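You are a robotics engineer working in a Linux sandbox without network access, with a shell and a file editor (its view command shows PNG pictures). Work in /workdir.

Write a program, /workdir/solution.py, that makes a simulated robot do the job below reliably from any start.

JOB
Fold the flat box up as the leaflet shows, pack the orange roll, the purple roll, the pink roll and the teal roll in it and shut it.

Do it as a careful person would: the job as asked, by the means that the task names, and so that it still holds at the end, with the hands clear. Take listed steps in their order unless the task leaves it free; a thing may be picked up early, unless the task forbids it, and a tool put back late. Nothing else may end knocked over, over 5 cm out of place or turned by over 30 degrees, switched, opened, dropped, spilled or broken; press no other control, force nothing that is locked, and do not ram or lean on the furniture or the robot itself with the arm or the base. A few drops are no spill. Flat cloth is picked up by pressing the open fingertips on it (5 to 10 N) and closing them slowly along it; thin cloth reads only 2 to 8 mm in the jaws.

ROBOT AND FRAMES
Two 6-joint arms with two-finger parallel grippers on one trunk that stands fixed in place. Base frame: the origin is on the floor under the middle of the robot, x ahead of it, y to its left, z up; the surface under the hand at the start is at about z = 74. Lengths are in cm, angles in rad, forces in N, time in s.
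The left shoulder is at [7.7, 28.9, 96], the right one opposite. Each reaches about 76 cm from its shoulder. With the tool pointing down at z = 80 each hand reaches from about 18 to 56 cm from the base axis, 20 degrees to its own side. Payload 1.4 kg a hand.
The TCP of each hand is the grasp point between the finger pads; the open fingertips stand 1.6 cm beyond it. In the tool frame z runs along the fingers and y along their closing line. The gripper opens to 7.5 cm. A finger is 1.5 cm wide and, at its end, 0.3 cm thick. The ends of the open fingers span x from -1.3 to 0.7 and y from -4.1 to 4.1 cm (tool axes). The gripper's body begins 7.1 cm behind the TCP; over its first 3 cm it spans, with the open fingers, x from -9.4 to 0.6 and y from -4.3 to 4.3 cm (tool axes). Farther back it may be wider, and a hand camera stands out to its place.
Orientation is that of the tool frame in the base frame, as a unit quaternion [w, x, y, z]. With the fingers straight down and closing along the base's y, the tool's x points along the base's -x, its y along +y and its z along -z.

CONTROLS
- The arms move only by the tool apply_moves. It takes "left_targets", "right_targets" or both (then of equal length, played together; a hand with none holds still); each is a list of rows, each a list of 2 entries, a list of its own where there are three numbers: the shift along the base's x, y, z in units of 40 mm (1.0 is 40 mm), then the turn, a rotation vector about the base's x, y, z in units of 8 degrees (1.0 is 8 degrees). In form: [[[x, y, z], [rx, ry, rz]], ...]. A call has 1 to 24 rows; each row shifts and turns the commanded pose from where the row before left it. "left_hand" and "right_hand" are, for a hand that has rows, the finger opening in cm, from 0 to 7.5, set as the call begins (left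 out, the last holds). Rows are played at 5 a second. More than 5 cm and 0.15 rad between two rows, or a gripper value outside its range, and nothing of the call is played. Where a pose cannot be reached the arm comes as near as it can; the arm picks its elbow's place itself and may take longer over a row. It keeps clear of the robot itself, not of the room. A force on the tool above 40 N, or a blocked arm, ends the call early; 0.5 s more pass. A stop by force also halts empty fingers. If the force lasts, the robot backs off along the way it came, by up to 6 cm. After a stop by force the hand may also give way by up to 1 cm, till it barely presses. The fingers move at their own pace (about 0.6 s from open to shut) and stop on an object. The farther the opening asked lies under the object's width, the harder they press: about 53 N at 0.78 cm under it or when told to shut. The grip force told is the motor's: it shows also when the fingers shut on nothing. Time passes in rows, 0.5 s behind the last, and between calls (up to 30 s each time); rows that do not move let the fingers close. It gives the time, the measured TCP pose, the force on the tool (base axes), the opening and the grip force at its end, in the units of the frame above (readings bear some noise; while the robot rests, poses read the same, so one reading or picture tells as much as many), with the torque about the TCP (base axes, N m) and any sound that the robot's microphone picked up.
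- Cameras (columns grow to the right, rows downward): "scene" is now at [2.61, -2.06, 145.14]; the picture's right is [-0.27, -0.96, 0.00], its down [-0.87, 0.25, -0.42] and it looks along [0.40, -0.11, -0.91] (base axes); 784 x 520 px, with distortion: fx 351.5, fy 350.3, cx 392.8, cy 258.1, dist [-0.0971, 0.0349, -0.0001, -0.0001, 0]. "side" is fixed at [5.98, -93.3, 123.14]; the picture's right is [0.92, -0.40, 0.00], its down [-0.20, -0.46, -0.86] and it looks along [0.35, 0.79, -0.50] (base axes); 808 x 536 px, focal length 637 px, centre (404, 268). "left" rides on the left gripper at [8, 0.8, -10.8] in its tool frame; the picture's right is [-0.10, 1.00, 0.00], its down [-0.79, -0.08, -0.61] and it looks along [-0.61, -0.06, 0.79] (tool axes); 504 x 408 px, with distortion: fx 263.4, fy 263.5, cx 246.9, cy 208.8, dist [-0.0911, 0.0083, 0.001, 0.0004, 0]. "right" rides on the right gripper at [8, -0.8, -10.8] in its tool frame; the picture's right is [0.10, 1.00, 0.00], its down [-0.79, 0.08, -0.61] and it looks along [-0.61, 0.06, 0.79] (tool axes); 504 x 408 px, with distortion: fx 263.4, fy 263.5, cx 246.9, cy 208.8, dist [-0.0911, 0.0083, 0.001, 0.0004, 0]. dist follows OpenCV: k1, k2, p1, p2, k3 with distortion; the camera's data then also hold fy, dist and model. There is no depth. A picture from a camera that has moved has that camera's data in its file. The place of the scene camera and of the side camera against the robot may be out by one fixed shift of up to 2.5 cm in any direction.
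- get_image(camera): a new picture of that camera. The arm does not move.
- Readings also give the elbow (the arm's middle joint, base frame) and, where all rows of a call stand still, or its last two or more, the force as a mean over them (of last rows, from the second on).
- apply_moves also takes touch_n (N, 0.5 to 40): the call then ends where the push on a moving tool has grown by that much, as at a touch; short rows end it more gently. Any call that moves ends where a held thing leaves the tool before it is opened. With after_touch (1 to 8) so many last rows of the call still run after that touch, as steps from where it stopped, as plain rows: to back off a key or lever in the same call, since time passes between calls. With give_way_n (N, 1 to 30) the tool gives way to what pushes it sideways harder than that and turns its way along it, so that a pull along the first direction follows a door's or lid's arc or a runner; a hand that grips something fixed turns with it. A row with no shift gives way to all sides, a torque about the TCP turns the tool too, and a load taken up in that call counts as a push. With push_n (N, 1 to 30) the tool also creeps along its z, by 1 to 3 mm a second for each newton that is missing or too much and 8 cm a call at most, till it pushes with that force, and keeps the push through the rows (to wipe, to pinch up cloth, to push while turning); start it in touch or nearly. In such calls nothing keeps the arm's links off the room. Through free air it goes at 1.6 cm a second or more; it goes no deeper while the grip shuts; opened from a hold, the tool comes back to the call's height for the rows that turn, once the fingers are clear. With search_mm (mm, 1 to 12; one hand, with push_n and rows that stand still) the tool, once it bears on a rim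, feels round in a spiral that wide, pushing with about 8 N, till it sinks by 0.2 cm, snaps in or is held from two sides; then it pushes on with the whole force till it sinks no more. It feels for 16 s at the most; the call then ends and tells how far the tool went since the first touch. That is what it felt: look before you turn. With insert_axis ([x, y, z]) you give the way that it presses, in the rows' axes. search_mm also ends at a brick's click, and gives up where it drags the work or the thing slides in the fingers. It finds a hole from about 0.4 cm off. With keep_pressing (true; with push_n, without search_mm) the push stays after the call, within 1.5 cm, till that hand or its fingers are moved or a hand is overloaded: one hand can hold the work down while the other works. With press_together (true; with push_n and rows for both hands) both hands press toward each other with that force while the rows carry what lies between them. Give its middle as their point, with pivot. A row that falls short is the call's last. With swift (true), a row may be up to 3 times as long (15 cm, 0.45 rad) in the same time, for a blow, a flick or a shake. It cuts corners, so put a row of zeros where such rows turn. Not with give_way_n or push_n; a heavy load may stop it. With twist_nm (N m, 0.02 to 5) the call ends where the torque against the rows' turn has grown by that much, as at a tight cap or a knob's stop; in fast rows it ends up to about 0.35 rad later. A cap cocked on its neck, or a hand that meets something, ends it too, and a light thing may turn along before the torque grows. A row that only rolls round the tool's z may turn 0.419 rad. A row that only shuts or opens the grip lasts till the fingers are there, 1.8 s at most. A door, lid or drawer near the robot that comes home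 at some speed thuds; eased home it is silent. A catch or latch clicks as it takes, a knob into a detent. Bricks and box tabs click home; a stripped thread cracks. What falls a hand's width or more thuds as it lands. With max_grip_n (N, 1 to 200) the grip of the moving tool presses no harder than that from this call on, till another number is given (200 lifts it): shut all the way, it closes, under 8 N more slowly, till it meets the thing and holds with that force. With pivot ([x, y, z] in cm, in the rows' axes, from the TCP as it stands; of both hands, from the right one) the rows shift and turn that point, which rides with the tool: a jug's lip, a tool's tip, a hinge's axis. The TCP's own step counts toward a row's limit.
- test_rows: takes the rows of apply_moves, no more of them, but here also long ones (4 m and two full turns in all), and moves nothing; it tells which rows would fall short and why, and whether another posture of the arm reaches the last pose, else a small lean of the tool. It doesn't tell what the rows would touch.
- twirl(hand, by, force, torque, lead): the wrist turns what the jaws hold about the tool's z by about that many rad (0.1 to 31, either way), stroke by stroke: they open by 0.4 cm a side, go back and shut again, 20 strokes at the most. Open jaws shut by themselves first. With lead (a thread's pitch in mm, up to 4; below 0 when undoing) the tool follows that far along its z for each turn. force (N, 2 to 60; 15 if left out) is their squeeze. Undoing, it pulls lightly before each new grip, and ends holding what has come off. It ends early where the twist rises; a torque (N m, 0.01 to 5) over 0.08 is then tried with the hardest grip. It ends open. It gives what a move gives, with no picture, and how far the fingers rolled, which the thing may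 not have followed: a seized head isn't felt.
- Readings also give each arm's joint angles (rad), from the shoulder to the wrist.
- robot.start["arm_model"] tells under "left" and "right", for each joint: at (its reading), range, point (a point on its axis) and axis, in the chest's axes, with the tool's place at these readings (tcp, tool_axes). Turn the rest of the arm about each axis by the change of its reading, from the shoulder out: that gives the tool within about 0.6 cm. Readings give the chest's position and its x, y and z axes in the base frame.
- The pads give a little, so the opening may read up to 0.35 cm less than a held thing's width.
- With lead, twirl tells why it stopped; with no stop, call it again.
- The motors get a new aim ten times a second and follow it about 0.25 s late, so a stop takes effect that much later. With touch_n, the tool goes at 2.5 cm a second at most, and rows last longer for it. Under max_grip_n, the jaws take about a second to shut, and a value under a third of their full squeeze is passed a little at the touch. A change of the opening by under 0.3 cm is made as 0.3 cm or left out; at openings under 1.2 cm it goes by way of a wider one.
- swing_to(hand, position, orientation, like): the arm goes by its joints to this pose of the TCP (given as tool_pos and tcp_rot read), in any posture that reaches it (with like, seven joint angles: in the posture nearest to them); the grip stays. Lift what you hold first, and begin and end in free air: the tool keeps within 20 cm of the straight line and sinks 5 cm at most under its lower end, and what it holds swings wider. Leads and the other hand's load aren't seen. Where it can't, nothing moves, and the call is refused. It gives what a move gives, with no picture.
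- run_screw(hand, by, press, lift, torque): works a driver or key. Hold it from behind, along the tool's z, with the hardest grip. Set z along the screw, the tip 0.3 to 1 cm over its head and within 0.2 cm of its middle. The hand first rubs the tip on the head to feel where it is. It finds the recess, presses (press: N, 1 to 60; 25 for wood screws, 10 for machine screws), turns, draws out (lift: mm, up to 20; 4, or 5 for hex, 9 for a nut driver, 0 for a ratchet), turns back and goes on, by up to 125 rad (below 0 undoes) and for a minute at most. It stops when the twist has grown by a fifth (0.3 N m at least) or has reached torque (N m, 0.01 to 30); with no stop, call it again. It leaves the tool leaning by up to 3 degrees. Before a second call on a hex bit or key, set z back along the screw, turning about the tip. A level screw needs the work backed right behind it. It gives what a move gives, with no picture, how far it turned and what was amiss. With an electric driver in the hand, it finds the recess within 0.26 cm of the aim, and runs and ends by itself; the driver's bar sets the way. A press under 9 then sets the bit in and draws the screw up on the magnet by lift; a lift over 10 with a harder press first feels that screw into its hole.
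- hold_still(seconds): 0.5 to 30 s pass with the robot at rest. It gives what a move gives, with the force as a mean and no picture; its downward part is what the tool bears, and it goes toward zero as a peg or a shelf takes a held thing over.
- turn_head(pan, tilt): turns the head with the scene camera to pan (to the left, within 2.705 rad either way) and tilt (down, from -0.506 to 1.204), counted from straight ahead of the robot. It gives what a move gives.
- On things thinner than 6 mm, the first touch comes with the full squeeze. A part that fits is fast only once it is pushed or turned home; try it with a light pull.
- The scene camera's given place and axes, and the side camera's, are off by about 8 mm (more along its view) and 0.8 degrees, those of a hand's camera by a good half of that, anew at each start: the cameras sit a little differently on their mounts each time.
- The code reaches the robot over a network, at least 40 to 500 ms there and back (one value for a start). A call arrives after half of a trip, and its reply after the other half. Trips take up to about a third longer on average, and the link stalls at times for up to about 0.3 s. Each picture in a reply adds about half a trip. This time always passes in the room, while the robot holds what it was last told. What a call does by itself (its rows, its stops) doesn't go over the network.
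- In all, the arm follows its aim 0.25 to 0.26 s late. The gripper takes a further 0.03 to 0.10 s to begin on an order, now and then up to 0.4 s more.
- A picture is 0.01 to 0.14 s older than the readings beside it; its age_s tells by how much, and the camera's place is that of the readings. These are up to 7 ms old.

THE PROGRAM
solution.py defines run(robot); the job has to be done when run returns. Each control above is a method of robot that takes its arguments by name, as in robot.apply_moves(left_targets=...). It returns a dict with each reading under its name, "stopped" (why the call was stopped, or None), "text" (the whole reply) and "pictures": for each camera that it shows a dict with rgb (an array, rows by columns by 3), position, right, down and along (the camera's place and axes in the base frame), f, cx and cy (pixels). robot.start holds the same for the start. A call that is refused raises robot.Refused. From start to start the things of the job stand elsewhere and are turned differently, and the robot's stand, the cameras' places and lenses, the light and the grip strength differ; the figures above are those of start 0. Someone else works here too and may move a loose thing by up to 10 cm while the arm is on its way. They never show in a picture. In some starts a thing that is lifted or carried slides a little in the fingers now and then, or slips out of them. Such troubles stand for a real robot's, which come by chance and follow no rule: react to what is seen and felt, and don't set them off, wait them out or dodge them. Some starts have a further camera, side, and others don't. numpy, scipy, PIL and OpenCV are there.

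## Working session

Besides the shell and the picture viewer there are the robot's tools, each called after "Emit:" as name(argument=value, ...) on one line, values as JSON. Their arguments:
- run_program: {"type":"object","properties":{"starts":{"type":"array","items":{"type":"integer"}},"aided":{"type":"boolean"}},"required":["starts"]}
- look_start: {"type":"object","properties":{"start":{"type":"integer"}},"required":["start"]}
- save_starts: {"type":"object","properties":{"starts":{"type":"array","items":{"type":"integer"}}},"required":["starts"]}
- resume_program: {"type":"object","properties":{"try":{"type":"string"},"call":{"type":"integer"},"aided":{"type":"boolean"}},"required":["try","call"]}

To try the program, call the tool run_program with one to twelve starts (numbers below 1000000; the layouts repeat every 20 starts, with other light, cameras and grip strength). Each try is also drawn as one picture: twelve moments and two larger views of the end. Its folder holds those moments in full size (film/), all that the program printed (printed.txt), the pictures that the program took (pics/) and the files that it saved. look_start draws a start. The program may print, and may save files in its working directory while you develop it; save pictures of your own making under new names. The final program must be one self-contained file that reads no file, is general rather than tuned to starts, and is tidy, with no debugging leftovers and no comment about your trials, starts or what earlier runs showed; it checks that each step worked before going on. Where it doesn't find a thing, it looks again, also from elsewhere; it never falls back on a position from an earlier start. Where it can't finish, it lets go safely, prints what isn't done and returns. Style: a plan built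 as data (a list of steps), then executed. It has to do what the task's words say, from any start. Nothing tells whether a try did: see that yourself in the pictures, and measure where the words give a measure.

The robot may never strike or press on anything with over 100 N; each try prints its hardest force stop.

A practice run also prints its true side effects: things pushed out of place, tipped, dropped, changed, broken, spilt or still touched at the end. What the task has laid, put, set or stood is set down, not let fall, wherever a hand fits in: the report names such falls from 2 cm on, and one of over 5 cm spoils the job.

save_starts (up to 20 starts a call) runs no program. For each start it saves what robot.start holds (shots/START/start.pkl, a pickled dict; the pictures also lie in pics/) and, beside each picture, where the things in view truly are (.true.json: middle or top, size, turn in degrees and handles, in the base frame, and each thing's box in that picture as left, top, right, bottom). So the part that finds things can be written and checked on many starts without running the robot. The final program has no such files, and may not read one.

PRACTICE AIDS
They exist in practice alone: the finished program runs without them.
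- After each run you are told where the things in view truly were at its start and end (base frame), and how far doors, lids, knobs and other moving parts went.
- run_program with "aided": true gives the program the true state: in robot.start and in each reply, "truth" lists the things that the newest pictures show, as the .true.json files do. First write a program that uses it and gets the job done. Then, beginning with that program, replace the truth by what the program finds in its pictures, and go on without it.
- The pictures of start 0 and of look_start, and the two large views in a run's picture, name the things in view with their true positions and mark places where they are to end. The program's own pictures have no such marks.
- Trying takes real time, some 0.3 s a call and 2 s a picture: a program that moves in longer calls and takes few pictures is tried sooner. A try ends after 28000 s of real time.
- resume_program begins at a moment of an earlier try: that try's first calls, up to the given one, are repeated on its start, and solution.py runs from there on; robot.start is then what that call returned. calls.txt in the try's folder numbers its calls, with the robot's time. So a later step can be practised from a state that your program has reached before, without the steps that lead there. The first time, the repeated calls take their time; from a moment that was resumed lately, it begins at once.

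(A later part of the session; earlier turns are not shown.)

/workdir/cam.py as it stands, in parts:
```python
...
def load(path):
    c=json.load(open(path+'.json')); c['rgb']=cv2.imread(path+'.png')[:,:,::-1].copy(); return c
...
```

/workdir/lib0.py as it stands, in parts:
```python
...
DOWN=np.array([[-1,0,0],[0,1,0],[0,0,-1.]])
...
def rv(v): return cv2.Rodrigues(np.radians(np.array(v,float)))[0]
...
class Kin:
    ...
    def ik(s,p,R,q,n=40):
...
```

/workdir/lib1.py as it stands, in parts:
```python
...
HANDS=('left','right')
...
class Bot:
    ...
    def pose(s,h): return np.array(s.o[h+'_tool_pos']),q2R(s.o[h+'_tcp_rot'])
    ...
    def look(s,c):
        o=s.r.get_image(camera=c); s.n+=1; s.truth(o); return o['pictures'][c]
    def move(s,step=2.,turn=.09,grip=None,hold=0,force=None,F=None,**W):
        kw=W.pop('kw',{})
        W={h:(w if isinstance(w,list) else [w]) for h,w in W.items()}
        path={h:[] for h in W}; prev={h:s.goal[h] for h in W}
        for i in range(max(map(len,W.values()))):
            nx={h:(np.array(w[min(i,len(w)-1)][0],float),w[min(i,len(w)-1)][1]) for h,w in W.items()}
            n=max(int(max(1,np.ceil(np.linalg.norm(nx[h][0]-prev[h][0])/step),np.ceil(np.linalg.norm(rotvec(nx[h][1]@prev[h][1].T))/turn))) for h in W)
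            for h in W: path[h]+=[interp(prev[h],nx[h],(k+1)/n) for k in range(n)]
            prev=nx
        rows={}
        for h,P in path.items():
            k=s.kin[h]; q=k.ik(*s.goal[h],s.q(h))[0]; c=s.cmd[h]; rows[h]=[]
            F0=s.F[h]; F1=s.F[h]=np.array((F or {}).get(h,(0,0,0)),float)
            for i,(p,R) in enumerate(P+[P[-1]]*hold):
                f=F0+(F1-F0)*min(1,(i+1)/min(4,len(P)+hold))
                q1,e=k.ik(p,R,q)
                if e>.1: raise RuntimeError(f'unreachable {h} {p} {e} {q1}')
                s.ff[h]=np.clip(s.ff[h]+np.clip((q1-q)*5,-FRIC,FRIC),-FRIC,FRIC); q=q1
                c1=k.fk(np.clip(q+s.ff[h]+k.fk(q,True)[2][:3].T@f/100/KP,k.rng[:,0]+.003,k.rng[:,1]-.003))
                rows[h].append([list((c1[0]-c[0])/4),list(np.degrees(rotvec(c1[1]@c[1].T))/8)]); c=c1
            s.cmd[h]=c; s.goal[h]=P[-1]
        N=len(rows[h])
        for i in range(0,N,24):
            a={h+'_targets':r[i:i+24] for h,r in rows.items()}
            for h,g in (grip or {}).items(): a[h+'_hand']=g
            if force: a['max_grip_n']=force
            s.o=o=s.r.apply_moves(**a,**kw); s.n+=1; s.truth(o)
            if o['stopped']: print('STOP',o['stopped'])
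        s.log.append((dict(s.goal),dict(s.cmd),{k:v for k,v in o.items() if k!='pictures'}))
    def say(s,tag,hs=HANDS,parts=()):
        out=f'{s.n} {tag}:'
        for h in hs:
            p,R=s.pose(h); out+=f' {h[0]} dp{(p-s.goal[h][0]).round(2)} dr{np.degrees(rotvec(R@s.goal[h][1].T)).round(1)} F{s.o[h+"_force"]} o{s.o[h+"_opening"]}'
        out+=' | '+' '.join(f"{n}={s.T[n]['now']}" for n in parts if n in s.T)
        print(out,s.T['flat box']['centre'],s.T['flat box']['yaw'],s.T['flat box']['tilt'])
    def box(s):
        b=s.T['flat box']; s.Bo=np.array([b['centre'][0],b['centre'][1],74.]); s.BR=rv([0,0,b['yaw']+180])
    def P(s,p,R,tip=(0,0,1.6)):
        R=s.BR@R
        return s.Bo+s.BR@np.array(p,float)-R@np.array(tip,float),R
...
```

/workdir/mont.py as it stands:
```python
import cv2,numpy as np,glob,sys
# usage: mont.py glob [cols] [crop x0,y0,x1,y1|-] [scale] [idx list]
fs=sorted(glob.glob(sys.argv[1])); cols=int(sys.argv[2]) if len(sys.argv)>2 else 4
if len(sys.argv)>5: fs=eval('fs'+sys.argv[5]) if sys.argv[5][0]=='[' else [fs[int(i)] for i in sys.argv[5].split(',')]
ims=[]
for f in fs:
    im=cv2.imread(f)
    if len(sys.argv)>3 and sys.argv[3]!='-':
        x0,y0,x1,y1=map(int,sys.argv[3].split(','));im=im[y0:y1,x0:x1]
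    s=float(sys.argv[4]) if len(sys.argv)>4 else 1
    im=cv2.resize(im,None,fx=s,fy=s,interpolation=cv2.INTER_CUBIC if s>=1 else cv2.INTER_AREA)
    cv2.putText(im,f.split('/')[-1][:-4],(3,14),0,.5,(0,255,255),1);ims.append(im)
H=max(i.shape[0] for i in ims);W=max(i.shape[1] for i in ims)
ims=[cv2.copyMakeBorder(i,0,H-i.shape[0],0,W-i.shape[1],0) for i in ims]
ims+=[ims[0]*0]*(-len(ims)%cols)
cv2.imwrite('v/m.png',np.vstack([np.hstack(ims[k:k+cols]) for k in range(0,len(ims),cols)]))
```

Emit:
run_program(starts=[18], aided=true)

```text
start 18: the program ran to its end; ended at 97 s after 57 calls; force stops 0; side effects: roll box is still touched; picture: runs/008_start18/film.png
truly, at the start (base frame, cm): flat box middle [39.5, -10.4, 74.1], turned 173.0 degrees; orange roll middle [35.6, 22.7, 75.5], turned -141.0 degrees; flat box inside top [39.4, -10.5, 74.3], turned 173.0 degrees; purple roll middle [35.4, 14.1, 75.5], turned -106.0 degrees; pink roll middle [44.2, 22.6, 75.5], turned -71.0 degrees; teal roll middle [44.0, 14.0, 75.5], turned -36.0 degrees; flat box right side middle [29.4, -9.2, 74.1], turned to 0.0 degrees (shut 90.0, open 0.0); flat box right front ear middle [30.7, 1.5, 74.1], turned to 0.0 degrees (shut 90.0, open 0.0); label roll tray middle [39.8, 18.4, 74.6], turned -91.0 degrees; flat box right back ear middle [28.2, -19.7, 74.1], turned to 0.0 degrees (shut 90.0, open 0.0); flat box front wall middle [40.7, 0.2, 74.1], turned to -0.0 degrees (shut 90.0, open 0.0); flat box wall top middle [40.9, 2.5, 74.1], turned to 0.0 degrees (shut 90.0, open 0.0); flat box back wall middle [38.2, -20.9, 74.1], turned to -0.0 degrees (shut 90.0, open 0.0); flat box inner wall middle [41.2, 4.7, 74.1], turned to 0.0 degrees (shut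 90.0, open 0.0); flat box right lid wing middle [27.9, -30.2, 74.1], turned to 0.0 degrees (shut 90.0, open 0.0); flat box left side middle [49.5, -11.5, 74.1], turned to 0.0 degrees (shut 90.0, open 0.0)
truly, at the end (base frame, cm): flat box middle [39.7, -10.7, 74.1], turned 174.0 degrees; orange roll middle [35.6, 22.7, 75.5], turned -141.0 degrees; flat box inside top [39.7, -10.9, 74.3], turned 174.0 degrees; purple roll middle [35.4, 14.1, 75.5], turned -106.0 degrees; pink roll middle [44.2, 22.6, 75.5], turned -71.0 degrees; teal roll middle [44.0, 14.0, 75.5], turned -36.0 degrees; flat box right side middle [29.7, -9.7, 74.2], turned to 1.4 degrees (shut 90.0, open 0.0); flat box front wall middle [40.8, -0.1, 74.1], turned to 0.0 degrees (shut 90.0, open 0.0); flat box left side middle [49.8, -11.7, 74.2], turned to 0.0 degrees (shut 90.0, open 0.0); flat box wall top middle [41.0, 2.2, 74.2], turned to -0.0 degrees (shut 90.0, open 0.0); flat box left front ear middle [50.9, -1.0, 74.2], turned to 0.0 degrees (shut 90.0, open 0.0); flat box right back ear middle [28.6, -20.2, 74.2], turned to 0.0 degrees (shut 90.0, open 0.0); flat box inner wall middle [41.3, 4.4, 74.2], turned to -0.0 degrees (shut 90.0, open 0.0); flat box right front ear middle [30.8, 1.0, 74.2], turned to 0.0 degrees (shut 90.0, open 0.0); flat box back wall middle [38.7, -21.3, 74.1], turned to 0.0 degrees (shut 90.0, open 0.0); flat box left back ear middle [48.7, -22.2, 74.2], turned to 0.0 degrees (shut 90.0, open 0.0)
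truly, parts that move: flat box right side turns from 90 (shut) to 0 (open) degrees: 0 at the start, 0 to 3.7 on the way, 1.4 at the end; flat box right front ear turns from 90 (shut) to 0 (open) degrees: 0 at the start, 0 to 0 on the way, 0 at the end; flat box right back ear turns from 90 (shut) to 0 (open) degrees: 0 at the start, 0 to 0 on the way, 0 at the end; flat box front wall turns from 90 (shut) to 0 (open) degrees: -0 at the start, -0 to -0 on the way, 0 at the end; flat box wall top turns from 90 (shut) to 0 (open) degrees: 0 at the start, 0 to 0 on the way, -0 at the end; flat box back wall turns from 90 (shut) to 0 (open) degrees: -0 at the start, -0 to -0 on the way, 0 at the end; flat box inner wall turns from 90 (shut) to 0 (open) degrees: 0 at the start, 0 to 0 on the way, -0 at the end; flat box right lid wing turns from 90 (shut) to 0 (open) degrees: 0 at the start, 0 to 0 on the way, 0 at the end
74.0 0
35 a70: r dp[-0.16  0.05 -0.53] dr[-0.   0.2  0.1] F[-0.2, -0.4, -2.6] o6.0 | right side=0.2 [39.7, -10.7, 74.1] 174.0 0
36 a90: r dp[-0.52 -0.02 -0.61] dr[-0.1  1.5 -0. ] F[-2.8, -1.4, 0.6] o6.0 | right side=0.2 [39.7, -10.7, 74.1] 174.0 0
37 : r dp[-0.52 -0.02 -0.61] dr[-0.1  1.5 -0. ] F[-2.8, -1.4, 0.6] o6.0 | right side=0.2 [39.7, -10.7, 74.1] 174.0 0
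38 back: r dp[-0.11 -0.17 -0.33] dr[-0.1  0.5 -0.1] F[1.8, 2.3, -1.2] o6.0 | right side=0.2 [39.7, -10.7, 74.1] 174.0 0
39 : r dp[-0.11 -0.17 -0.33] dr[-0.1  0.5 -0.1] F[1.8, 2.3, -1.2] o6.0 | right side=0.2 [39.7, -10.7, 74.1] 174.0 0
41 down: r dp[-0.21 -0.1  -0.11] dr[0.2 0.6 0.1] F[-0.1, 1.5, 8.3] o6.0 | right side=0.2 [39.7, -10.7, 74.1] 174.0 0
42 push: r dp[0.14 0.13 0.  ] dr[ 0.2 -0.4 -0.1] F[-6.1, -0.8, 2.4] o6.04 | right side=0.2 [39.7, -10.7, 74.1] 174.0 0
44 a3: r dp[-0.01  0.   -0.21] dr[ 0.2 -0.4 -0.1] F[-5.9, -1.7, 2.3] o6.04 | right side=0.2 [39.7, -10.7, 74.1] 174.0 0
45 a6: r dp[-0.01  0.01 -0.4 ] dr[ 0.4 -0.4  0. ] F[-5.5, 0.1, -0.8] o6.04 | right side=0.3 [39.7, -10.7, 74.1] 174.0 0
46 a9: r dp[-0.03  0.02 -0.6 ] dr[ 0.4 -0.4  0. ] F[-4.0, 0.2, -1.9] o6.04 | right side=0.4 [39.7, -10.7, 74.1] 174.0 0
47 a12: r dp[-0.08  0.02 -0.78] dr[ 0.4 -0.4  0. ] F[-4.4, 0.1, -2.5] o6.04 | right side=0.5 [39.7, -10.7, 74.1] 174.0 0
48 a16: r dp[-0.15 -0.   -0.93] dr[ 0.2 -0.2 -0.1] F[-3.2, -0.1, -3.9] o6.0 | right side=2.2 [39.7, -10.7, 74.1] 174.0 0
49 a20: r dp[-0.25  0.02 -1.11] dr[ 0.1 -0.1 -0.1] F[-2.6, 0.2, -3.5] o6.0 | right side=2.8 [39.7, -10.7, 74.1] 174.0 0
50 a28: r dp[ 0.13  0.33 -0.98] dr[ 0.9 -0.7  0.3] F[-0.2, 0.9, -2.4] o6.0 | right side=1.4 [39.7, -10.7, 74.1] 174.0 0
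51 a36: r dp[-0.24  0.2  -1.03] dr[ 0.5 -0.2  0.2] F[-0.8, 1.0, -2.3] o6.0 | right side=1.4 [39.7, -10.7, 74.1] 174.0 0
52 a50: r dp[-0.68 -0.06 -1.13] dr[0.  0.8 0. ] F[0.0, 0.6, -2.2] o6.0 | right side=1.4 [39.7, -10.7, 74.1] 174.0 0
53 a70: r dp[-1.    0.04 -1.02] dr[0.4 1.6 0.2] F[-2.9, -2.1, -0.1] o6.0 | right side=1.4 [39.7, -10.7, 74.1] 174.0 0
54 a90: r dp[-1.48 -0.09 -1.21] dr[ 0.3  2.8 -0.1] F[-2.3, -1.6, 1.4] o6.0 | right side=1.4 [39.7, -10.7, 74.1] 174.0 0
55 : r dp[-1.48 -0.09 -1.21] dr[ 0.3  2.8 -0.1] F[-2.3, -1.6, 1.4] o6.0 | right side=1.4 [39.7, -10.7, 74.1] 174.0 0
56 back: r dp[-1.47 -0.03 -1.  ] dr[0.1 2.8 0.1] F[2.1, 2.0, -1.2] o6.0 | right side=1.4 [39.7, -10.7, 74.1] 174.0 0
57 : r dp[-1.47 -0.03 -1.  ] dr[0.1 2.8 0.1] F[2.1, 2.0, -1.2] o6.0 | right side=1.4 [39.7, -10.7, 74.1] 174.0 0
```

```bash
cd /workdir; head -20 $(ls -d runs/* | tail -1)/printed.txt | cut -c1-110
```

```text
5 down: r dp[-0.34 -0.34 -0.2 ] dr[-0.5  0.6  0.2] F[-0.9, 1.1, 6.5] o6.0 | right side=0.0 [39.5, -10.5, 74.1]
6 push: r dp[ 0.04 -0.01 -0.04] dr[-0.2 -0.6  0.2] F[-9.9, -0.1, 2.1] o6.08 | right side=-0.0 [39.5, -10.5, 74
8 a3: r dp[ 0.07 -0.14 -0.2 ] dr[-0.3 -0.4 -0.1] F[-8.0, 0.9, -1.8] o6.08 | right side=0.2 [39.6, -10.6, 74.1]
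9 a6: r dp[ 0.08 -0.18 -0.31] dr[-0.5 -0.3 -0. ] F[-4.7, 1.1, -4.0] o6.04 | right side=1.2 [39.6, -10.6, 74.1]
10 a9: r dp[ 0.04 -0.19 -0.47] dr[-0.4 -0.3  0.1] F[-4.3, 0.9, -2.9] o6.04 | right side=1.8 [39.7, -10.6, 74.1
11 a12: r dp[ 0.05 -0.21 -0.55] dr[-0.6 -0.2  0.2] F[-5.3, 0.9, -3.7] o6.04 | right side=3.7 [39.7, -10.6, 74.
12 a16: r dp[2.27 0.51 0.5 ] dr[ 0.8 -4.7 -0. ] F[1.2, 1.1, -1.6] o6.0 | right side=0.9 [39.7, -10.6, 74.1] 17
13 a20: r dp[2.28 0.56 0.34] dr[ 0.8 -4.7  0.2] F[-0.4, 1.1, -2.8] o6.0 | right side=0.9 [39.7, -10.6, 74.1] 1
14 a28: r dp[1.83 0.26 0.13] dr[ 0.3 -4.1  0. ] F[0.7, -0.2, -3.8] o6.0 | right side=0.9 [39.7, -10.6, 74.1] 1
15 a36: r dp[ 1.02  0.02 -0.08] dr[-0.1 -2.2  0.2] F[-0.3, 0.4, -1.8] o6.0 | right side=0.9 [39.7, -10.6, 74.1
16 a50: r dp[ 0.53 -0.01 -0.26] dr[ 0.  -1.   0.2] F[-0.5, 0.6, -2.1] o6.0 | right side=0.9 [39.7, -10.6, 74.1
17 a70: r dp[ 0.07 -0.03 -0.41] dr[0.4 0.1 0.1] F[-2.4, -0.2, -0.3] o6.0 | right side=0.9 [39.7, -10.6, 74.1] 
18 a90: r dp[-0.32 -0.02 -0.47] dr[0.4 1.  0.3] F[-3.3, -1.7, -0.5] o6.0 | right side=0.9 [39.7, -10.6, 74.1] 
19 : r dp[-0.32 -0.02 -0.47] dr[0.4 1.  0.3] F[-3.3, -1.7, -0.5] o6.0 | right side=0.9 [39.7, -10.6, 74.1] 174
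20 back: r dp[-0.04 -0.13 -0.28] dr[-0.2  0.1  0.2] F[3.2, 2.0, -0.7] o6.0 | right side=0.9 [39.7, -10.6, 74.1
21 : r dp[-0.04 -0.13 -0.28] dr[-0.2  0.1  0.2] F[3.2, 2.0, -0.7] o6.0 | right side=0.9 [39.7, -10.6, 74.1] 17
23 down: r dp[-0.44 -0.36 -0.32] dr[-0.7  0.9 -0.1] F[0.7, 1.0, 6.6] o6.0 | right side=0.9 [39.7, -10.6, 74.1]
24 push: r dp[ 0.33  0.2  -0.19] dr[ 0.5 -0.8  0.3] F[-9.9, -1.4, 1.7] o6.04 | right side=-0.0 [39.7, -10.6, 7
26 a3: r dp[ 0.02 -0.01 -0.23] dr[-0.2  0.   0.1] F[-9.4, -0.7, 0.8] o6.04 | right side=-0.0 [39.7, -10.6, 74.
27 a6: r dp[-0.    0.03 -0.36] dr[-0.2  0.4  0.1] F[-5.9, 0.4, -2.7] o6.04 | right side=0.9 [39.7, -10.6, 74.1
```

```bash
cd /workdir; cat > e2.py <<'EOF'
def run(robot):
    b=Bot(robot); b.box(); P=b.P
    RL=rv([-40,0,0])@rv([0,0,-60])@DOWN
    name='right side'; sg=-1; R_=['right']; W=lambda v:b.BR@np.array(v,float)
    b.move(left=P((3,8,10),RL),right=P((-13,-4,10),rv([0,0,90])@DOWN),grip=dict(left=0),force=20)
    b.move(left=P((3,1,1),RL)); b.move(left=P((3,1,.3),RL),F=dict(left=(0,0,-25)),hold=4)
    for lean,op,f,stp in ((5,6,7,.6),(5,6,12,.6),(15,6,12,.6),(0,6,12,1.),(-5,0,10,.6),(25,0,10,.6)):
        b.box()
        RR=rv([0,-lean,0])@rv([0,0,90])@DOWN
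        tip=(0,op/2,1.6)
        b.move(right=P((-12.4,-3,1.5),RR,tip),grip=dict(right=op))
        b.move(right=P((-12.4,-3,0.3),RR,tip),step=.3,F=dict(right=(0,0,-2)),hold=2); 
        b.move(right=P((-11.5,-3,0.1),RR,tip),step=.2,F=dict(right=W((f,0,-1))),hold=3); b.say('push',R_,parts=[name])
        b.move(right=P((-11.3,-3,2.2),RR,tip),step=stp,F=dict(right=W((f,0,-1)))); b.say(f'lift {lean} {op} {f}',R_,parts=[name])
        b.look('right');b.say('',R_,parts=[name])
        if b.T[name]['now']>8: break
        b.move(right=P((sg*12.5,-3,3),RR,tip),step=.5)
EOF
cat lib0.py lib1.py e2.py > solution.py
```

```text
(no output)
```

Emit:
run_program(starts=[18], aided=true)

```text
start 18: the program ran to its end; ended at 56 s after 39 calls; force stops 0; side effects: roll box is still touched; picture: runs/009_start18/film.png
truly, at the start (base frame, cm): flat box middle [39.5, -10.4, 74.1], turned 173.0 degrees; orange roll middle [35.6, 22.7, 75.5], turned -141.0 degrees; flat box inside top [39.4, -10.5, 74.3], turned 173.0 degrees; purple roll middle [35.4, 14.1, 75.5], turned -106.0 degrees; pink roll middle [44.2, 22.6, 75.5], turned -71.0 degrees; teal roll middle [44.0, 14.0, 75.5], turned -36.0 degrees; flat box right side middle [29.4, -9.2, 74.1], turned to 0.0 degrees (shut 90.0, open 0.0); flat box right front ear middle [30.7, 1.5, 74.1], turned to 0.0 degrees (shut 90.0, open 0.0); label roll tray middle [39.8, 18.4, 74.6], turned -91.0 degrees; flat box right back ear middle [28.2, -19.7, 74.1], turned to 0.0 degrees (shut 90.0, open 0.0); flat box front wall middle [40.7, 0.2, 74.1], turned to -0.0 degrees (shut 90.0, open 0.0); flat box wall top middle [40.9, 2.5, 74.1], turned to 0.0 degrees (shut 90.0, open 0.0); flat box back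 wall middle [38.2, -20.9, 74.1], turned to -0.0 degrees (shut 90.0, open 0.0); flat box inner wall middle [41.2, 4.7, 74.1], turned to 0.0 degrees (shut 90.0, open 0.0); flat box right lid wing middle [27.9, -30.2, 74.1], turned to 0.0 degrees (shut 90.0, open 0.0); flat box left side middle [49.5, -11.5, 74.1], turned to 0.0 degrees (shut 90.0, open 0.0)
truly, at the end (base frame, cm): flat box middle [39.5, -10.6, 74.1], turned 173.0 degrees; orange roll middle [35.6, 22.7, 75.5], turned -141.0 degrees; flat box inside top [39.5, -10.7, 74.3], turned 173.0 degrees; purple roll middle [35.4, 14.1, 75.5], turned -106.0 degrees; pink roll middle [44.2, 22.6, 75.5], turned -71.0 degrees; teal roll middle [44.0, 14.0, 75.5], turned -36.0 degrees; flat box left side middle [49.6, -11.7, 74.2], turned to 0.0 degrees (shut 90.0, open 0.0); flat box front wall middle [40.8, 0.0, 74.1], turned to 0.0 degrees (shut 90.0, open 0.0); flat box left front ear middle [50.8, -1.1, 74.2], turned to -0.0 degrees (shut 90.0, open 0.0); flat box wall top middle [41.0, 2.3, 74.1], turned to 0.0 degrees (shut 90.0, open 0.0); flat box inner wall middle [41.3, 4.5, 74.1], turned to -0.0 degrees (shut 90.0, open 0.0); flat box right side middle [29.5, -9.4, 74.1], turned to -0.0 degrees (shut 90.0, open 0.0); flat box back wall middle [38.3, -21.1, 74.1], turned to 0.0 degrees (shut 90.0, open 0.0); flat box left back ear middle [48.3, -22.2, 74.2], turned to 0.0 degrees (shut 90.0, open 0.0); flat box right front ear middle [30.7, 1.3, 74.1], turned to -0.0 degrees (shut 90.0, open 0.0); flat box right back ear middle [28.3, -19.9, 74.2], turned to 0.0 degrees (shut 90.0, open 0.0)
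truly, parts that move: flat box right side turns from 90 (shut) to 0 (open) degrees: 0 at the start, 0 to 0 on the way, -0 at the end; flat box right front ear turns from 90 (shut) to 0 (open) degrees: 0 at the start, 0 to 0 on the way, -0 at the end; flat box right back ear turns from 90 (shut) to 0 (open) degrees: 0 at the start, 0 to 0 on the way, 0 at the end; flat box front wall turns from 90 (shut) to 0 (open) degrees: -0 at the start, -0 to -0 on the way, 0 at the end; flat box wall top turns from 90 (shut) to 0 (open) degrees: 0 at the start, 0 to 0 on the way, 0 at the end; flat box back wall turns from 90 (shut) to 0 (open) degrees: -0 at the start, -0 to -0 on the way, 0 at the end; flat box inner wall turns from 90 (shut) to 0 (open) degrees: 0 at the start, 0 to 0 on the way, -0 at the end; flat box right lid wing turns from 90 (shut) to 0 (open) degrees: 0 at the start, 0 to 0 on the way, 0 at the end
STOP stopped in row 1 (left hand): the arm was blocked (hand on something outside); the commanded pose is now the measured one
6 push: r dp[0.25 0.98 9.55] dr[ 3.3 -3.3  0.3] F[-1.9, -1.6, 0.6] o6.0 | right side=0.0 [39.5, -10.5, 74.1] 173.0 0
7 lift 5 6 7: r dp[0.72 1.39 9.59] dr[ 3.6 -3.9  0.1] F[-0.3, -0.1, -1.6] o6.0 | right side=0.0 [39.5, -10.5, 74.1] 173.0 0
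8 : r dp[0.72 1.39 9.59] dr[ 3.6 -3.9  0.1] F[-0.3, -0.1, -1.6] o6.0 | right side=0.0 [39.5, -10.5, 74.1] 173.0 0
12 push: r dp[ 3.13  1.55 10.79] dr[  4.  -10.   -0.1] F[-2.3, -2.6, 1.4] o6.0 | right side=0.0 [39.5, -10.5, 74.1] 173.0 0
13 lift 5 6 12: r dp[3.41 1.81 9.81] dr[  4.1 -10.3   0. ] F[0.2, 0.7, -2.4] o6.0 | right side=0.0 [39.5, -10.5, 74.1] 173.0 0
14 : r dp[3.41 1.81 9.81] dr[  4.1 -10.3   0. ] F[0.2, 0.7, -2.4] o6.0 | right side=0.0 [39.5, -10.5, 74.1] 173.0 0
18 push: r dp[ 2.06  1.81 10.1 ] dr[ 4.8 -8.3 -0.4] F[-1.7, -2.7, -0.4] o6.0 | right side=0.0 [39.5, -10.5, 74.1] 173.0 0
19 lift 15 6 12: r dp[ 2.35  2.06 10.19] dr[ 4.8 -8.3 -0.4] F[-0.8, 0.0, -2.5] o6.0 | right side=0.0 [39.5, -10.5, 74.1] 173.0 0
20 : r dp[ 2.35  2.06 10.19] dr[ 4.8 -8.3 -0.4] F[-0.8, 0.0, -2.5] o6.0 | right side=0.0 [39.5, -10.5, 74.1] 173.0 0
24 push: r dp[2.17 1.81 9.15] dr[ 4.7 -7.6  0.3] F[-1.9, -2.0, -0.7] o6.0 | right side=-0.0 [39.5, -10.5, 74.1] 173.0 0
25 lift 0 6 12: r dp[2.93 2.28 9.  ] dr[ 5.5 -9.   0.5] F[-0.7, 0.8, -1.6] o6.0 | right side=-0.0 [39.5, -10.5, 74.1] 173.0 0
26 : r dp[2.93 2.28 9.  ] dr[ 5.5 -9.   0.5] F[-0.7, 0.8, -1.6] o6.0 | right side=-0.0 [39.5, -10.5, 74.1] 173.0 0
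30 push: r dp[1.07 1.5  8.14] dr[ 3.9 -5.6  0.9] F[-3.6, -1.4, 0.2] o0.0 | right side=-0.0 [39.5, -10.5, 74.1] 173.0 0
31 lift -5 0 10: r dp[1.72 2.   8.12] dr[ 4.9 -6.6  1.1] F[-0.5, 0.4, -2.3] o0.0 | right side=-0.0 [39.5, -10.5, 74.1] 173.0 0
32 : r dp[1.72 2.   8.12] dr[ 4.9 -6.6  1.1] F[-0.5, 0.4, -2.3] o0.0 | right side=-0.0 [39.5, -10.5, 74.1] 173.0 0
36 push: r dp[-0.87  1.67  8.78] dr[ 4.3 -1.9 -0.3] F[-1.5, -0.8, 0.2] o0.0 | right side=-0.0 [39.5, -10.5, 74.1] 173.0 0
37 lift 25 0 10: r dp[-0.88  1.69  8.93] dr[ 4.  -1.8 -0.5] F[0.0, 0.5, -2.4] o0.0 | right side=-0.0 [39.5, -10.6, 74.1] 173.0 0
38 : r dp[-0.88  1.69  8.93] dr[ 4.  -1.8 -0.5] F[0.0, 0.5, -2.4] o0.0 | right side=-0.0 [39.5, -10.6, 74.1] 173.0 0
```

```bash
cd /workdir
python3 - <<'EOF'
s=open('lib1.py').read()
s=s.replace("            if o['stopped']: print('STOP',o['stopped'])","""            if o['stopped']:
                print('STOP',o['stopped'])
                for h in HANDS:
                    if h in W or h in o['stopped']: s.cmd[h]=s.pose(h); s.goal[h]=s.pose(h); s.F[h]=np.zeros(3); s.ff[h]=np.zeros(6)
                break""")
open('lib1.py','w').write(s)
EOF
sed -i 's/-25))/-19))/' e2.py
cat lib0.py lib1.py e2.py > solution.py
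```

```text
(no output)
```

Emit:
run_program(starts=[18], aided=true)

```text
start 18: the program ran to its end; ended at 54 s after 39 calls; force stops 0; side effects: roll box is still touched; picture: runs/010_start18/film.png
truly, at the start (base frame, cm): flat box middle [39.5, -10.4, 74.1], turned 173.0 degrees; orange roll middle [35.6, 22.7, 75.5], turned -141.0 degrees; flat box inside top [39.4, -10.5, 74.3], turned 173.0 degrees; purple roll middle [35.4, 14.1, 75.5], turned -106.0 degrees; pink roll middle [44.2, 22.6, 75.5], turned -71.0 degrees; teal roll middle [44.0, 14.0, 75.5], turned -36.0 degrees; flat box right side middle [29.4, -9.2, 74.1], turned to 0.0 degrees (shut 90.0, open 0.0); flat box right front ear middle [30.7, 1.5, 74.1], turned to 0.0 degrees (shut 90.0, open 0.0); label roll tray middle [39.8, 18.4, 74.6], turned -91.0 degrees; flat box right back ear middle [28.2, -19.7, 74.1], turned to 0.0 degrees (shut 90.0, open 0.0); flat box front wall middle [40.7, 0.2, 74.1], turned to -0.0 degrees (shut 90.0, open 0.0); flat box wall top middle [40.9, 2.5, 74.1], turned to 0.0 degrees (shut 90.0, open 0.0); flat box back wall middle [38.2, -20.9, 74.1], turned to -0.0 degrees (shut 90.0, open 0.0); flat box inner wall middle [41.2, 4.7, 74.1], turned to 0.0 degrees (shut 90.0, open 0.0); flat box right lid wing middle [27.9, -30.2, 74.1], turned to 0.0 degrees (shut 90.0, open 0.0); flat box left side middle [49.5, -11.5, 74.1], turned to 0.0 degrees (shut 90.0, open 0.0)
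truly, at the end (base frame, cm): flat box middle [39.6, -10.5, 74.1], turned 173.0 degrees; orange roll middle [35.6, 22.7, 75.5], turned -141.0 degrees; flat box inside top [39.6, -10.7, 74.3], turned 173.0 degrees; purple roll middle [35.4, 14.1, 75.5], turned -106.0 degrees; pink roll middle [44.2, 22.6, 75.5], turned -71.0 degrees; teal roll middle [44.0, 14.0, 75.5], turned -36.0 degrees; flat box left side middle [49.6, -11.7, 74.2], turned to 0.0 degrees (shut 90.0, open 0.0); flat box front wall middle [40.8, 0.0, 74.1], turned to 0.0 degrees (shut 90.0, open 0.0); flat box left front ear middle [50.9, -1.0, 74.2], turned to 0.0 degrees (shut 90.0, open 0.0); flat box wall top middle [41.1, 2.3, 74.2], turned to -0.0 degrees (shut 90.0, open 0.0); flat box right side middle [29.5, -9.4, 74.1], turned to -0.0 degrees (shut 90.0, open 0.0); flat box right back ear middle [28.3, -19.8, 74.2], turned to 0.7 degrees (shut 90.0, open 0.0); flat box inner wall middle [41.3, 4.5, 74.2], turned to -0.0 degrees (shut 90.0, open 0.0); flat box back wall middle [38.3, -21.1, 74.2], turned to 0.0 degrees (shut 90.0, open 0.0); flat box left back ear middle [48.4, -22.2, 74.2], turned to 0.0 degrees (shut 90.0, open 0.0); flat box right front ear middle [30.8, 1.3, 74.2], turned to 0.0 degrees (shut 90.0, open 0.0)
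truly, parts that move: flat box right side turns from 90 (shut) to 0 (open) degrees: 0 at the start, 0 to 0.7 on the way, -0 at the end; flat box right front ear turns from 90 (shut) to 0 (open) degrees: 0 at the start, 0 to 0 on the way, 0 at the end; flat box right back ear turns from 90 (shut) to 0 (open) degrees: 0 at the start, 0 to 0.7 on the way, 0.7 at the end; flat box front wall turns from 90 (shut) to 0 (open) degrees: -0 at the start, -0 to -0 on the way, 0 at the end; flat box wall top turns from 90 (shut) to 0 (open) degrees: 0 at the start, 0 to 0 on the way, -0 at the end; flat box back wall turns from 90 (shut) to 0 (open) degrees: -0 at the start, -0 to -0 on the way, 0 at the end; flat box inner wall turns from 90 (shut) to 0 (open) degrees: 0 at the start, 0 to 0 on the way, -0 at the end; flat box right lid wing turns from 90 (shut) to 0 (open) degrees: 0 at the start, 0 to 0 on the way, 0 at the end
6 push: r dp[-0.13 -0.07 -0.03] dr[-0.1 -0.8  0. ] F[-7.3, -0.6, 1.3] o6.04 | right side=-0.0 [39.5, -10.5, 74.1] 173.0 0
7 lift 5 6 7: r dp[2.16 0.66 0.59] dr[ 1.2 -5.4  0.1] F[0.4, 0.5, -2.0] o6.0 | right side=0.4 [39.5, -10.5, 74.1] 173.0 0
8 : r dp[2.16 0.66 0.59] dr[ 1.2 -5.4  0.1] F[0.4, 0.5, -2.0] o6.0 | right side=0.4 [39.5, -10.5, 74.1] 173.0 0
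12 push: r dp[-0.08 -0.02  0.14] dr[-0.  -1.6 -0.4] F[-7.3, -1.0, 1.6] o6.04 | right side=0.7 [39.6, -10.5, 74.1] 173.0 0
13 lift 5 6 12: r dp[2.56 0.92 0.75] dr[ 1.8 -7.6 -0.1] F[0.0, 0.2, -1.6] o6.0 | right side=0.7 [39.6, -10.5, 74.1] 173.0 0
14 : r dp[2.56 0.92 0.75] dr[ 1.8 -7.6 -0.1] F[0.0, 0.2, -1.6] o6.0 | right side=0.7 [39.6, -10.5, 74.1] 173.0 0
18 push: r dp[1.54 1.18 0.9 ] dr[ 2.4 -5.6 -0.7] F[-2.0, -1.8, -0.1] o6.0 | right side=0.7 [39.6, -10.5, 74.1] 173.0 0
19 lift 15 6 12: r dp[1.44 1.03 1.04] dr[ 2.1 -5.5 -0.7] F[-0.3, 0.6, -2.1] o6.0 | right side=0.7 [39.6, -10.5, 74.1] 173.0 0
20 : r dp[1.44 1.03 1.04] dr[ 2.1 -5.5 -0.7] F[-0.3, 0.6, -2.1] o6.0 | right side=0.7 [39.6, -10.5, 74.1] 173.0 0
24 push: r dp[-4.13 -0.32  0.41] dr[-1.3  6.2  0.2] F[-10.3, -0.1, 12.6] o5.92 | right side=-0.0 [39.6, -10.5, 74.1] 173.0 0
25 lift 0 6 12: r dp[-0.71  0.7  -0.4 ] dr[ 2.1 -1.   0.7] F[-0.2, -0.2, -1.4] o6.0 | right side=-0.0 [39.6, -10.5, 74.1] 173.0 0
26 : r dp[-0.71  0.7  -0.4 ] dr[ 2.1 -1.   0.7] F[-0.2, -0.2, -1.4] o6.0 | right side=-0.0 [39.6, -10.5, 74.1] 173.0 0
30 push: r dp[-0.51  0.41  0.05] dr[ 1.2 -0.5  1.6] F[-1.8, -0.7, 1.0] o0.0 | right side=-0.0 [39.6, -10.5, 74.1] 173.0 0
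31 lift -5 0 10: r dp[-0.32  0.58 -0.05] dr[ 1.7 -1.5  1.7] F[-0.5, 0.8, -2.6] o0.0 | right side=-0.0 [39.6, -10.5, 74.1] 173.0 0
32 : r dp[-0.32  0.58 -0.05] dr[ 1.7 -1.5  1.7] F[-0.5, 0.8, -2.6] o0.0 | right side=-0.0 [39.6, -10.5, 74.1] 173.0 0
36 push: r dp[-2.26  0.5   2.75] dr[ 2.5 14.9 -1. ] F[-1.1, 0.1, -2.0] o0.0 | right side=-0.0 [39.6, -10.5, 74.1] 173.0 0
37 lift 25 0 10: r dp[-1.78  1.03  3.75] dr[ 4.2 13.5 -0.6] F[-0.5, 1.3, -1.3] o0.0 | right side=-0.0 [39.6, -10.5, 74.1] 173.0 0
38 : r dp[-1.78  1.03  3.75] dr[ 4.2 13.5 -0.6] F[-0.5, 1.3, -1.3] o0.0 | right side=-0.0 [39.6, -10.5, 74.1] 173.0 0
```

```bash
cd /workdir
cat > e3.py <<'EOF'
def run(robot):
    b=Bot(robot)
    RL=rv([0,0,-90])@rv([0,-45,0])@DOWN
    b.move(left=((36,12,98),RL),right=((36,-12,96),DOWN),grip=dict(left=7.5,right=3))
    b.move(left=((36,6,98),RL))
    for i,(yaw,op) in enumerate(((0,3),(45,3),(88,3),(88,0),(-40,3))):
        b.move(right=((36,-3,92),rv([0,0,yaw])@DOWN),grip=dict(right=op)); b.say('')
        c=b.look('left')
EOF
cat lib0.py lib1.py e3.py > solution.py
python3 - <<'EOF'
from lib0 import *
st=pickle.load(open('shots/18/start.pkl','rb'))
k=Kin(st,'left');RL=rv([0,0,-90])@rv([0,-45,0])@DOWN
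print(k.ik(np.array([36,6,98.]),RL,k.at), np.array([36,6,98.])+RL@[8,.8,-10.8], RL@[-.61,-.06,.79])
EOF
```

```text
(array([ 0.47245263,  0.13323936,  1.77916447,  0.80185026,  0.88983958,
       -0.94460289]), np.float64(1.9580277842082094e-05)) [36.8        19.29360749 99.97989899] [-0.06       -0.98994949 -0.12727922]
```

Emit:
run_program(starts=[18])

```text
start 18: the program crashed; ended at 8 s after 3 calls; force stops 0; side effects: none; picture: runs/011_start18/film.png
truly, at the start (base frame, cm): flat box middle [39.5, -10.4, 74.1], turned 173.0 degrees; orange roll middle [35.6, 22.7, 75.5], turned -141.0 degrees; flat box inside top [39.4, -10.5, 74.3], turned 173.0 degrees; purple roll middle [35.4, 14.1, 75.5], turned -106.0 degrees; pink roll middle [44.2, 22.6, 75.5], turned -71.0 degrees; teal roll middle [44.0, 14.0, 75.5], turned -36.0 degrees; flat box right side middle [29.4, -9.2, 74.1], turned to 0.0 degrees (shut 90.0, open 0.0); flat box right front ear middle [30.7, 1.5, 74.1], turned to 0.0 degrees (shut 90.0, open 0.0); label roll tray middle [39.8, 18.4, 74.6], turned -91.0 degrees; flat box right back ear middle [28.2, -19.7, 74.1], turned to 0.0 degrees (shut 90.0, open 0.0); flat box front wall middle [40.7, 0.2, 74.1], turned to -0.0 degrees (shut 90.0, open 0.0); flat box wall top middle [40.9, 2.5, 74.1], turned to 0.0 degrees (shut 90.0, open 0.0); flat box back wall middle [38.2, -20.9, 74.1], turned to -0.0 degrees (shut 90.0, open 0.0); flat box inner wall middle [41.2, 4.7, 74.1], turned to 0.0 degrees (shut 90.0, open 0.0); flat box right lid wing middle [27.9, -30.2, 74.1], turned to 0.0 degrees (shut 90.0, open 0.0); flat box left side middle [49.5, -11.5, 74.1], turned to 0.0 degrees (shut 90.0, open 0.0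)
truly, at the end (base frame, cm): flat box middle [39.5, -10.4, 74.1], turned 173.0 degrees; orange roll middle [35.6, 22.7, 75.5], turned -141.0 degrees; flat box inside top [39.4, -10.5, 74.3], turned 173.0 degrees; purple roll middle [35.4, 14.1, 75.5], turned -106.0 degrees; pink roll middle [44.2, 22.6, 75.5], turned -71.0 degrees; teal roll middle [44.0, 14.0, 75.5], turned -36.0 degrees; flat box front wall middle [40.7, 0.2, 74.1], turned to -0.0 degrees (shut 90.0, open 0.0); flat box right front ear middle [30.7, 1.5, 74.1], turned to 0.0 degrees (shut 90.0, open 0.0); flat box wall top middle [40.9, 2.5, 74.1], turned to 0.0 degrees (shut 90.0, open 0.0); flat box inner wall middle [41.2, 4.7, 74.1], turned to 0.0 degrees (shut 90.0, open 0.0); flat box right side middle [29.4, -9.2, 74.1], turned to 0.0 degrees (shut 90.0, open 0.0); flat box left front ear middle [50.7, -0.9, 74.1], turned to 0.0 degrees (shut 90.0, open 0.0); flat box left side middle [49.5, -11.5, 74.1], turned to 0.0 degrees (shut 90.0, open 0.0); flat box back wall middle [38.2, -20.9, 74.1], turned to -0.0 degrees (shut 90.0, open 0.0); label roll tray middle [39.8, 18.4, 74.6], turned -91.0 degrees; flat box right back ear middle [28.2, -19.7, 74.1], turned to 0.0 degrees (shut 90.0, open 0.0)
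truly, parts that move: flat box right side turns from 90 (shut) to 0 (open) degrees: 0 at the start, 0 to 0 on the way, 0 at the end; flat box right front ear turns from 90 (shut) to 0 (open) degrees: 0 at the start, 0 to 0 on the way, 0 at the end; flat box right back ear turns from 90 (shut) to 0 (open) degrees: 0 at the start, 0 to 0 on the way, 0 at the end; flat box front wall turns from 90 (shut) to 0 (open) degrees: -0 at the start, -0 to -0 on the way, -0 at the end; flat box wall top turns from 90 (shut) to 0 (open) degrees: 0 at the start, 0 to 0 on the way, 0 at the end; flat box back wall turns from 90 (shut) to 0 (open) degrees: -0 at the start, -0 to -0 on the way, -0 at the end; flat box inner wall turns from 90 (shut) to 0 (open) degrees: 0 at the start, 0 to 0 on the way, 0 at the end; flat box right lid wing turns from 90 (shut) to 0 (open) degrees: 0 at the start, 0 to 0 on the way, 0 at the end
Traceback (most recent call last):
  File "solution.py", line 108, in run
    b.move(right=((36,-3,92),rv([0,0,yaw])@DOWN),grip=dict(right=op)); b.say('')
                                                                       ~~~~~^^^^
  File "solution.py", line 95, in say
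    print(out,s.T['flat box']['centre'],s.T['flat box']['yaw'],s.T['flat box']['tilt'])
              ~~~^^^^^^^^^^^^
KeyError: 'flat box'
```

```bash
cd /workdir; python3 mont.py "$(ls -d runs/* | tail -1)/pics/*_left.png" 3 - 1.2 [1:]
```

```text
Traceback (most recent call last):
  File "/workdir/mont.py", line 13, in <module>
    H=max(i.shape[0] for i in ims);W=max(i.shape[1] for i in ims)
ValueError: max() iterable argument is empty
```

View /workdir/v/m.png

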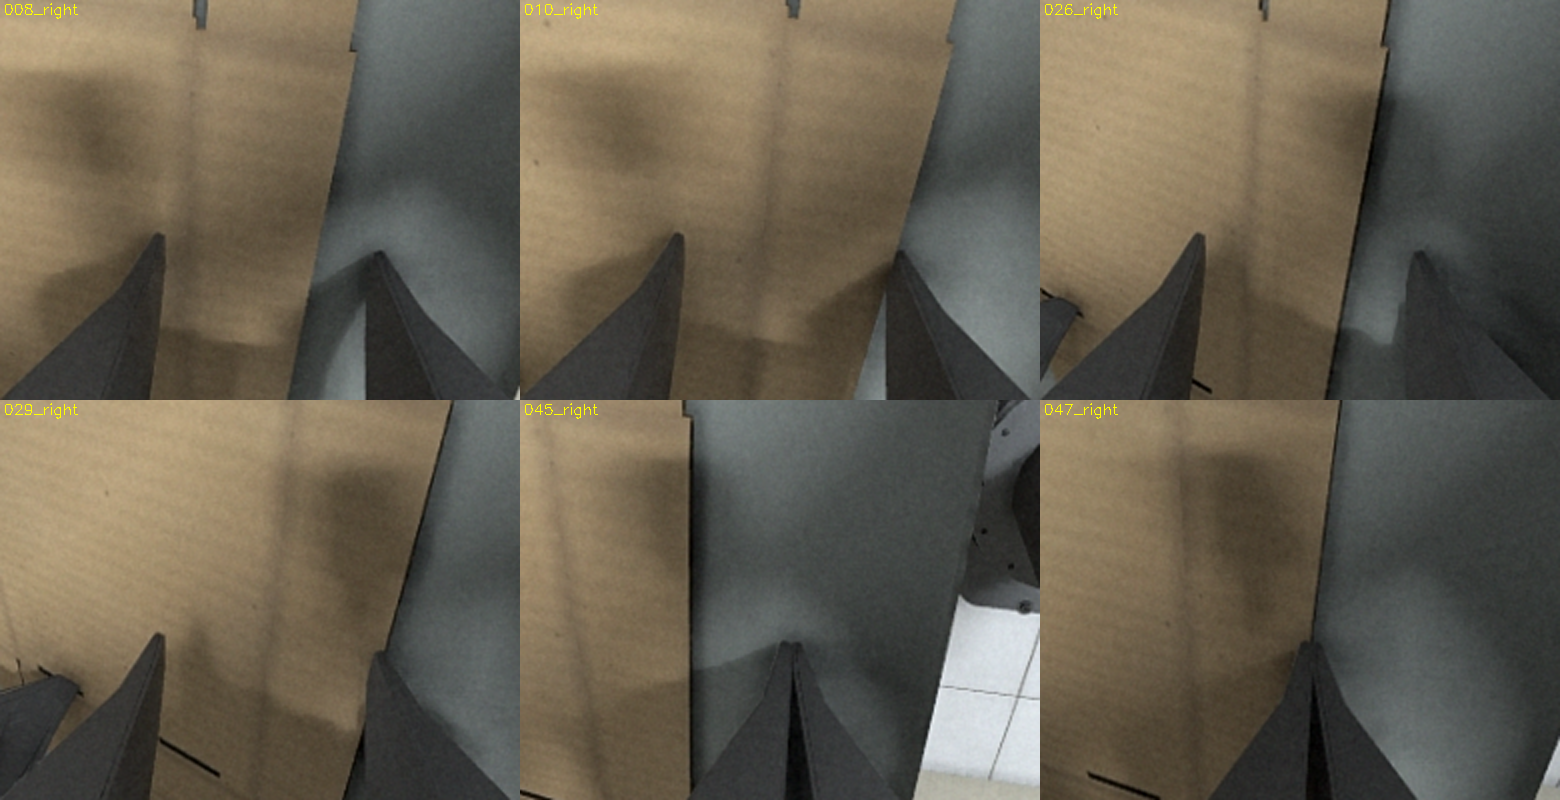

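Emit:
run_program(starts=[18], aided=true)

```text
start 18: the program ran to its end; ended at 16 s after 13 calls; force stops 0; side effects: none; picture: runs/012_start18/film.png
truly, at the start (base frame, cm): flat box middle [39.5, -10.4, 74.1], turned 173.0 degrees; orange roll middle [35.6, 22.7, 75.5], turned -141.0 degrees; flat box inside top [39.4, -10.5, 74.3], turned 173.0 degrees; purple roll middle [35.4, 14.1, 75.5], turned -106.0 degrees; pink roll middle [44.2, 22.6, 75.5], turned -71.0 degrees; teal roll middle [44.0, 14.0, 75.5], turned -36.0 degrees; flat box right side middle [29.4, -9.2, 74.1], turned to 0.0 degrees (shut 90.0, open 0.0); flat box right front ear middle [30.7, 1.5, 74.1], turned to 0.0 degrees (shut 90.0, open 0.0); label roll tray middle [39.8, 18.4, 74.6], turned -91.0 degrees; flat box right back ear middle [28.2, -19.7, 74.1], turned to 0.0 degrees (shut 90.0, open 0.0); flat box front wall middle [40.7, 0.2, 74.1], turned to -0.0 degrees (shut 90.0, open 0.0); flat box wall top middle [40.9, 2.5, 74.1], turned to 0.0 degrees (shut 90.0, open 0.0); flat box back wall middle [38.2, -20.9, 74.1], turned to -0.0 degrees (shut 90.0, open 0.0); flat box inner wall middle [41.2, 4.7, 74.1], turned to 0.0 degrees (shut 90.0, open 0.0); flat box right lid wing middle [27.9, -30.2, 74.1], turned to 0.0 degrees (shut 90.0, open 0.0); flat box left side middle [49.5, -11.5, 74.1], turned to 0.0 degrees (shut 90.0, open 0.0)
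truly, at the end (base frame, cm): flat box middle [39.5, -10.4, 74.1], turned 173.0 degrees; orange roll middle [35.6, 22.7, 75.5], turned -141.0 degrees; flat box inside top [39.4, -10.5, 74.3], turned 173.0 degrees; purple roll middle [35.4, 14.1, 75.5], turned -106.0 degrees; pink roll middle [44.2, 22.6, 75.5], turned -71.0 degrees; teal roll middle [44.0, 14.0, 75.5], turned -36.0 degrees; flat box right front ear middle [30.7, 1.5, 74.1], turned to 0.0 degrees (shut 90.0, open 0.0); flat box right side middle [29.4, -9.2, 74.1], turned to 0.0 degrees (shut 90.0, open 0.0); flat box front wall middle [40.7, 0.2, 74.1], turned to -0.0 degrees (shut 90.0, open 0.0); flat box wall top middle [40.9, 2.5, 74.1], turned to 0.0 degrees (shut 90.0, open 0.0); flat box inner wall middle [41.2, 4.7, 74.1], turned to 0.0 degrees (shut 90.0, open 0.0); flat box left front ear middle [50.7, -0.9, 74.1], turned to 0.0 degrees (shut 90.0, open 0.0); flat box left side middle [49.5, -11.5, 74.1], turned to 0.0 degrees (shut 90.0, open 0.0); flat box right back ear middle [28.2, -19.7, 74.1], turned to 0.0 degrees (shut 90.0, open 0.0); flat box back wall middle [38.2, -20.9, 74.1], turned to -0.0 degrees (shut 90.0, open 0.0); label roll tray middle [39.8, 18.4, 74.6], turned -91.0 degrees
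truly, parts that move: flat box right side turns from 90 (shut) to 0 (open) degrees: 0 at the start, 0 to 0 on the way, 0 at the end; flat box right front ear turns from 90 (shut) to 0 (open) degrees: 0 at the start, 0 to 0 on the way, 0 at the end; flat box right back ear turns from 90 (shut) to 0 (open) degrees: 0 at the start, 0 to 0 on the way, 0 at the end; flat box front wall turns from 90 (shut) to 0 (open) degrees: -0 at the start, -0 to -0 on the way, -0 at the end; flat box wall top turns from 90 (shut) to 0 (open) degrees: 0 at the start, 0 to 0 on the way, 0 at the end; flat box back wall turns from 90 (shut) to 0 (open) degrees: -0 at the start, -0 to -0 on the way, -0 at the end; flat box inner wall turns from 90 (shut) to 0 (open) degrees: 0 at the start, 0 to 0 on the way, 0 at the end; flat box right lid wing turns from 90 (shut) to 0 (open) degrees: 0 at the start, 0 to 0 on the way, 0 at the end
3 : l dp[-0.19 -0.03 -0.22] dr[0.1 0.6 0.2] F[-3.2, 1.5, -0.9] o7.52 r dp[-0.06 -0.31  0.01] dr[-0.1 -0.3  0.3] F[-3.3, -4.2, -1.1] o3.04 |  [39.5, -10.4, 74.1] 173.0 0
5 : l dp[-0.18 -0.03 -0.21] dr[0.1 0.6 0.2] F[-2.8, 1.1, -1.2] o7.52 r dp[ 0.09 -0.16  0.08] dr[  0.3  -0.4 -44.7] F[-3.4, -3.4, -1.4] o3.04 |  [39.5, -10.4, 74.1] 173.0 0
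7 : l dp[-0.17 -0.04 -0.2 ] dr[0.1 0.7 0.3] F[-3.1, 1.4, -0.8] o7.52 r dp[ 0.09 -0.15  0.08] dr[  0.4  -0.3 -87.7] F[-3.8, -2.5, -0.9] o3.04 |  [39.5, -10.4, 74.1] 173.0 0
9 : l dp[-0.16 -0.05 -0.19] dr[0.1 0.6 0.2] F[-4.4, 1.5, -1.2] o7.52 r dp[ 0.25 -0.04  0.09] dr[  0.7  -0.4 -87.7] F[-3.8, -2.8, -1.1] o0.0 |  [39.5, -10.4, 74.1] 173.0 0
12 : l dp[1.92 0.31 0.24] dr[ 0.3 -3.8  2.2] F[1.9, 4.0, -1.4] o7.44 r dp[-1.17 -1.54 -1.59] dr[ -3.9   2.7 -37. ] F[-0.4, -1.0, -1.3] o3.0 |  [39.5, -10.4, 74.1] 173.0 0
```

```bash
cd /workdir; python3 mont.py "$(ls -d runs/* | tail -1)/pics/*_left.png" 3 - 1.2 [1:]
```

```text
(no output)
```

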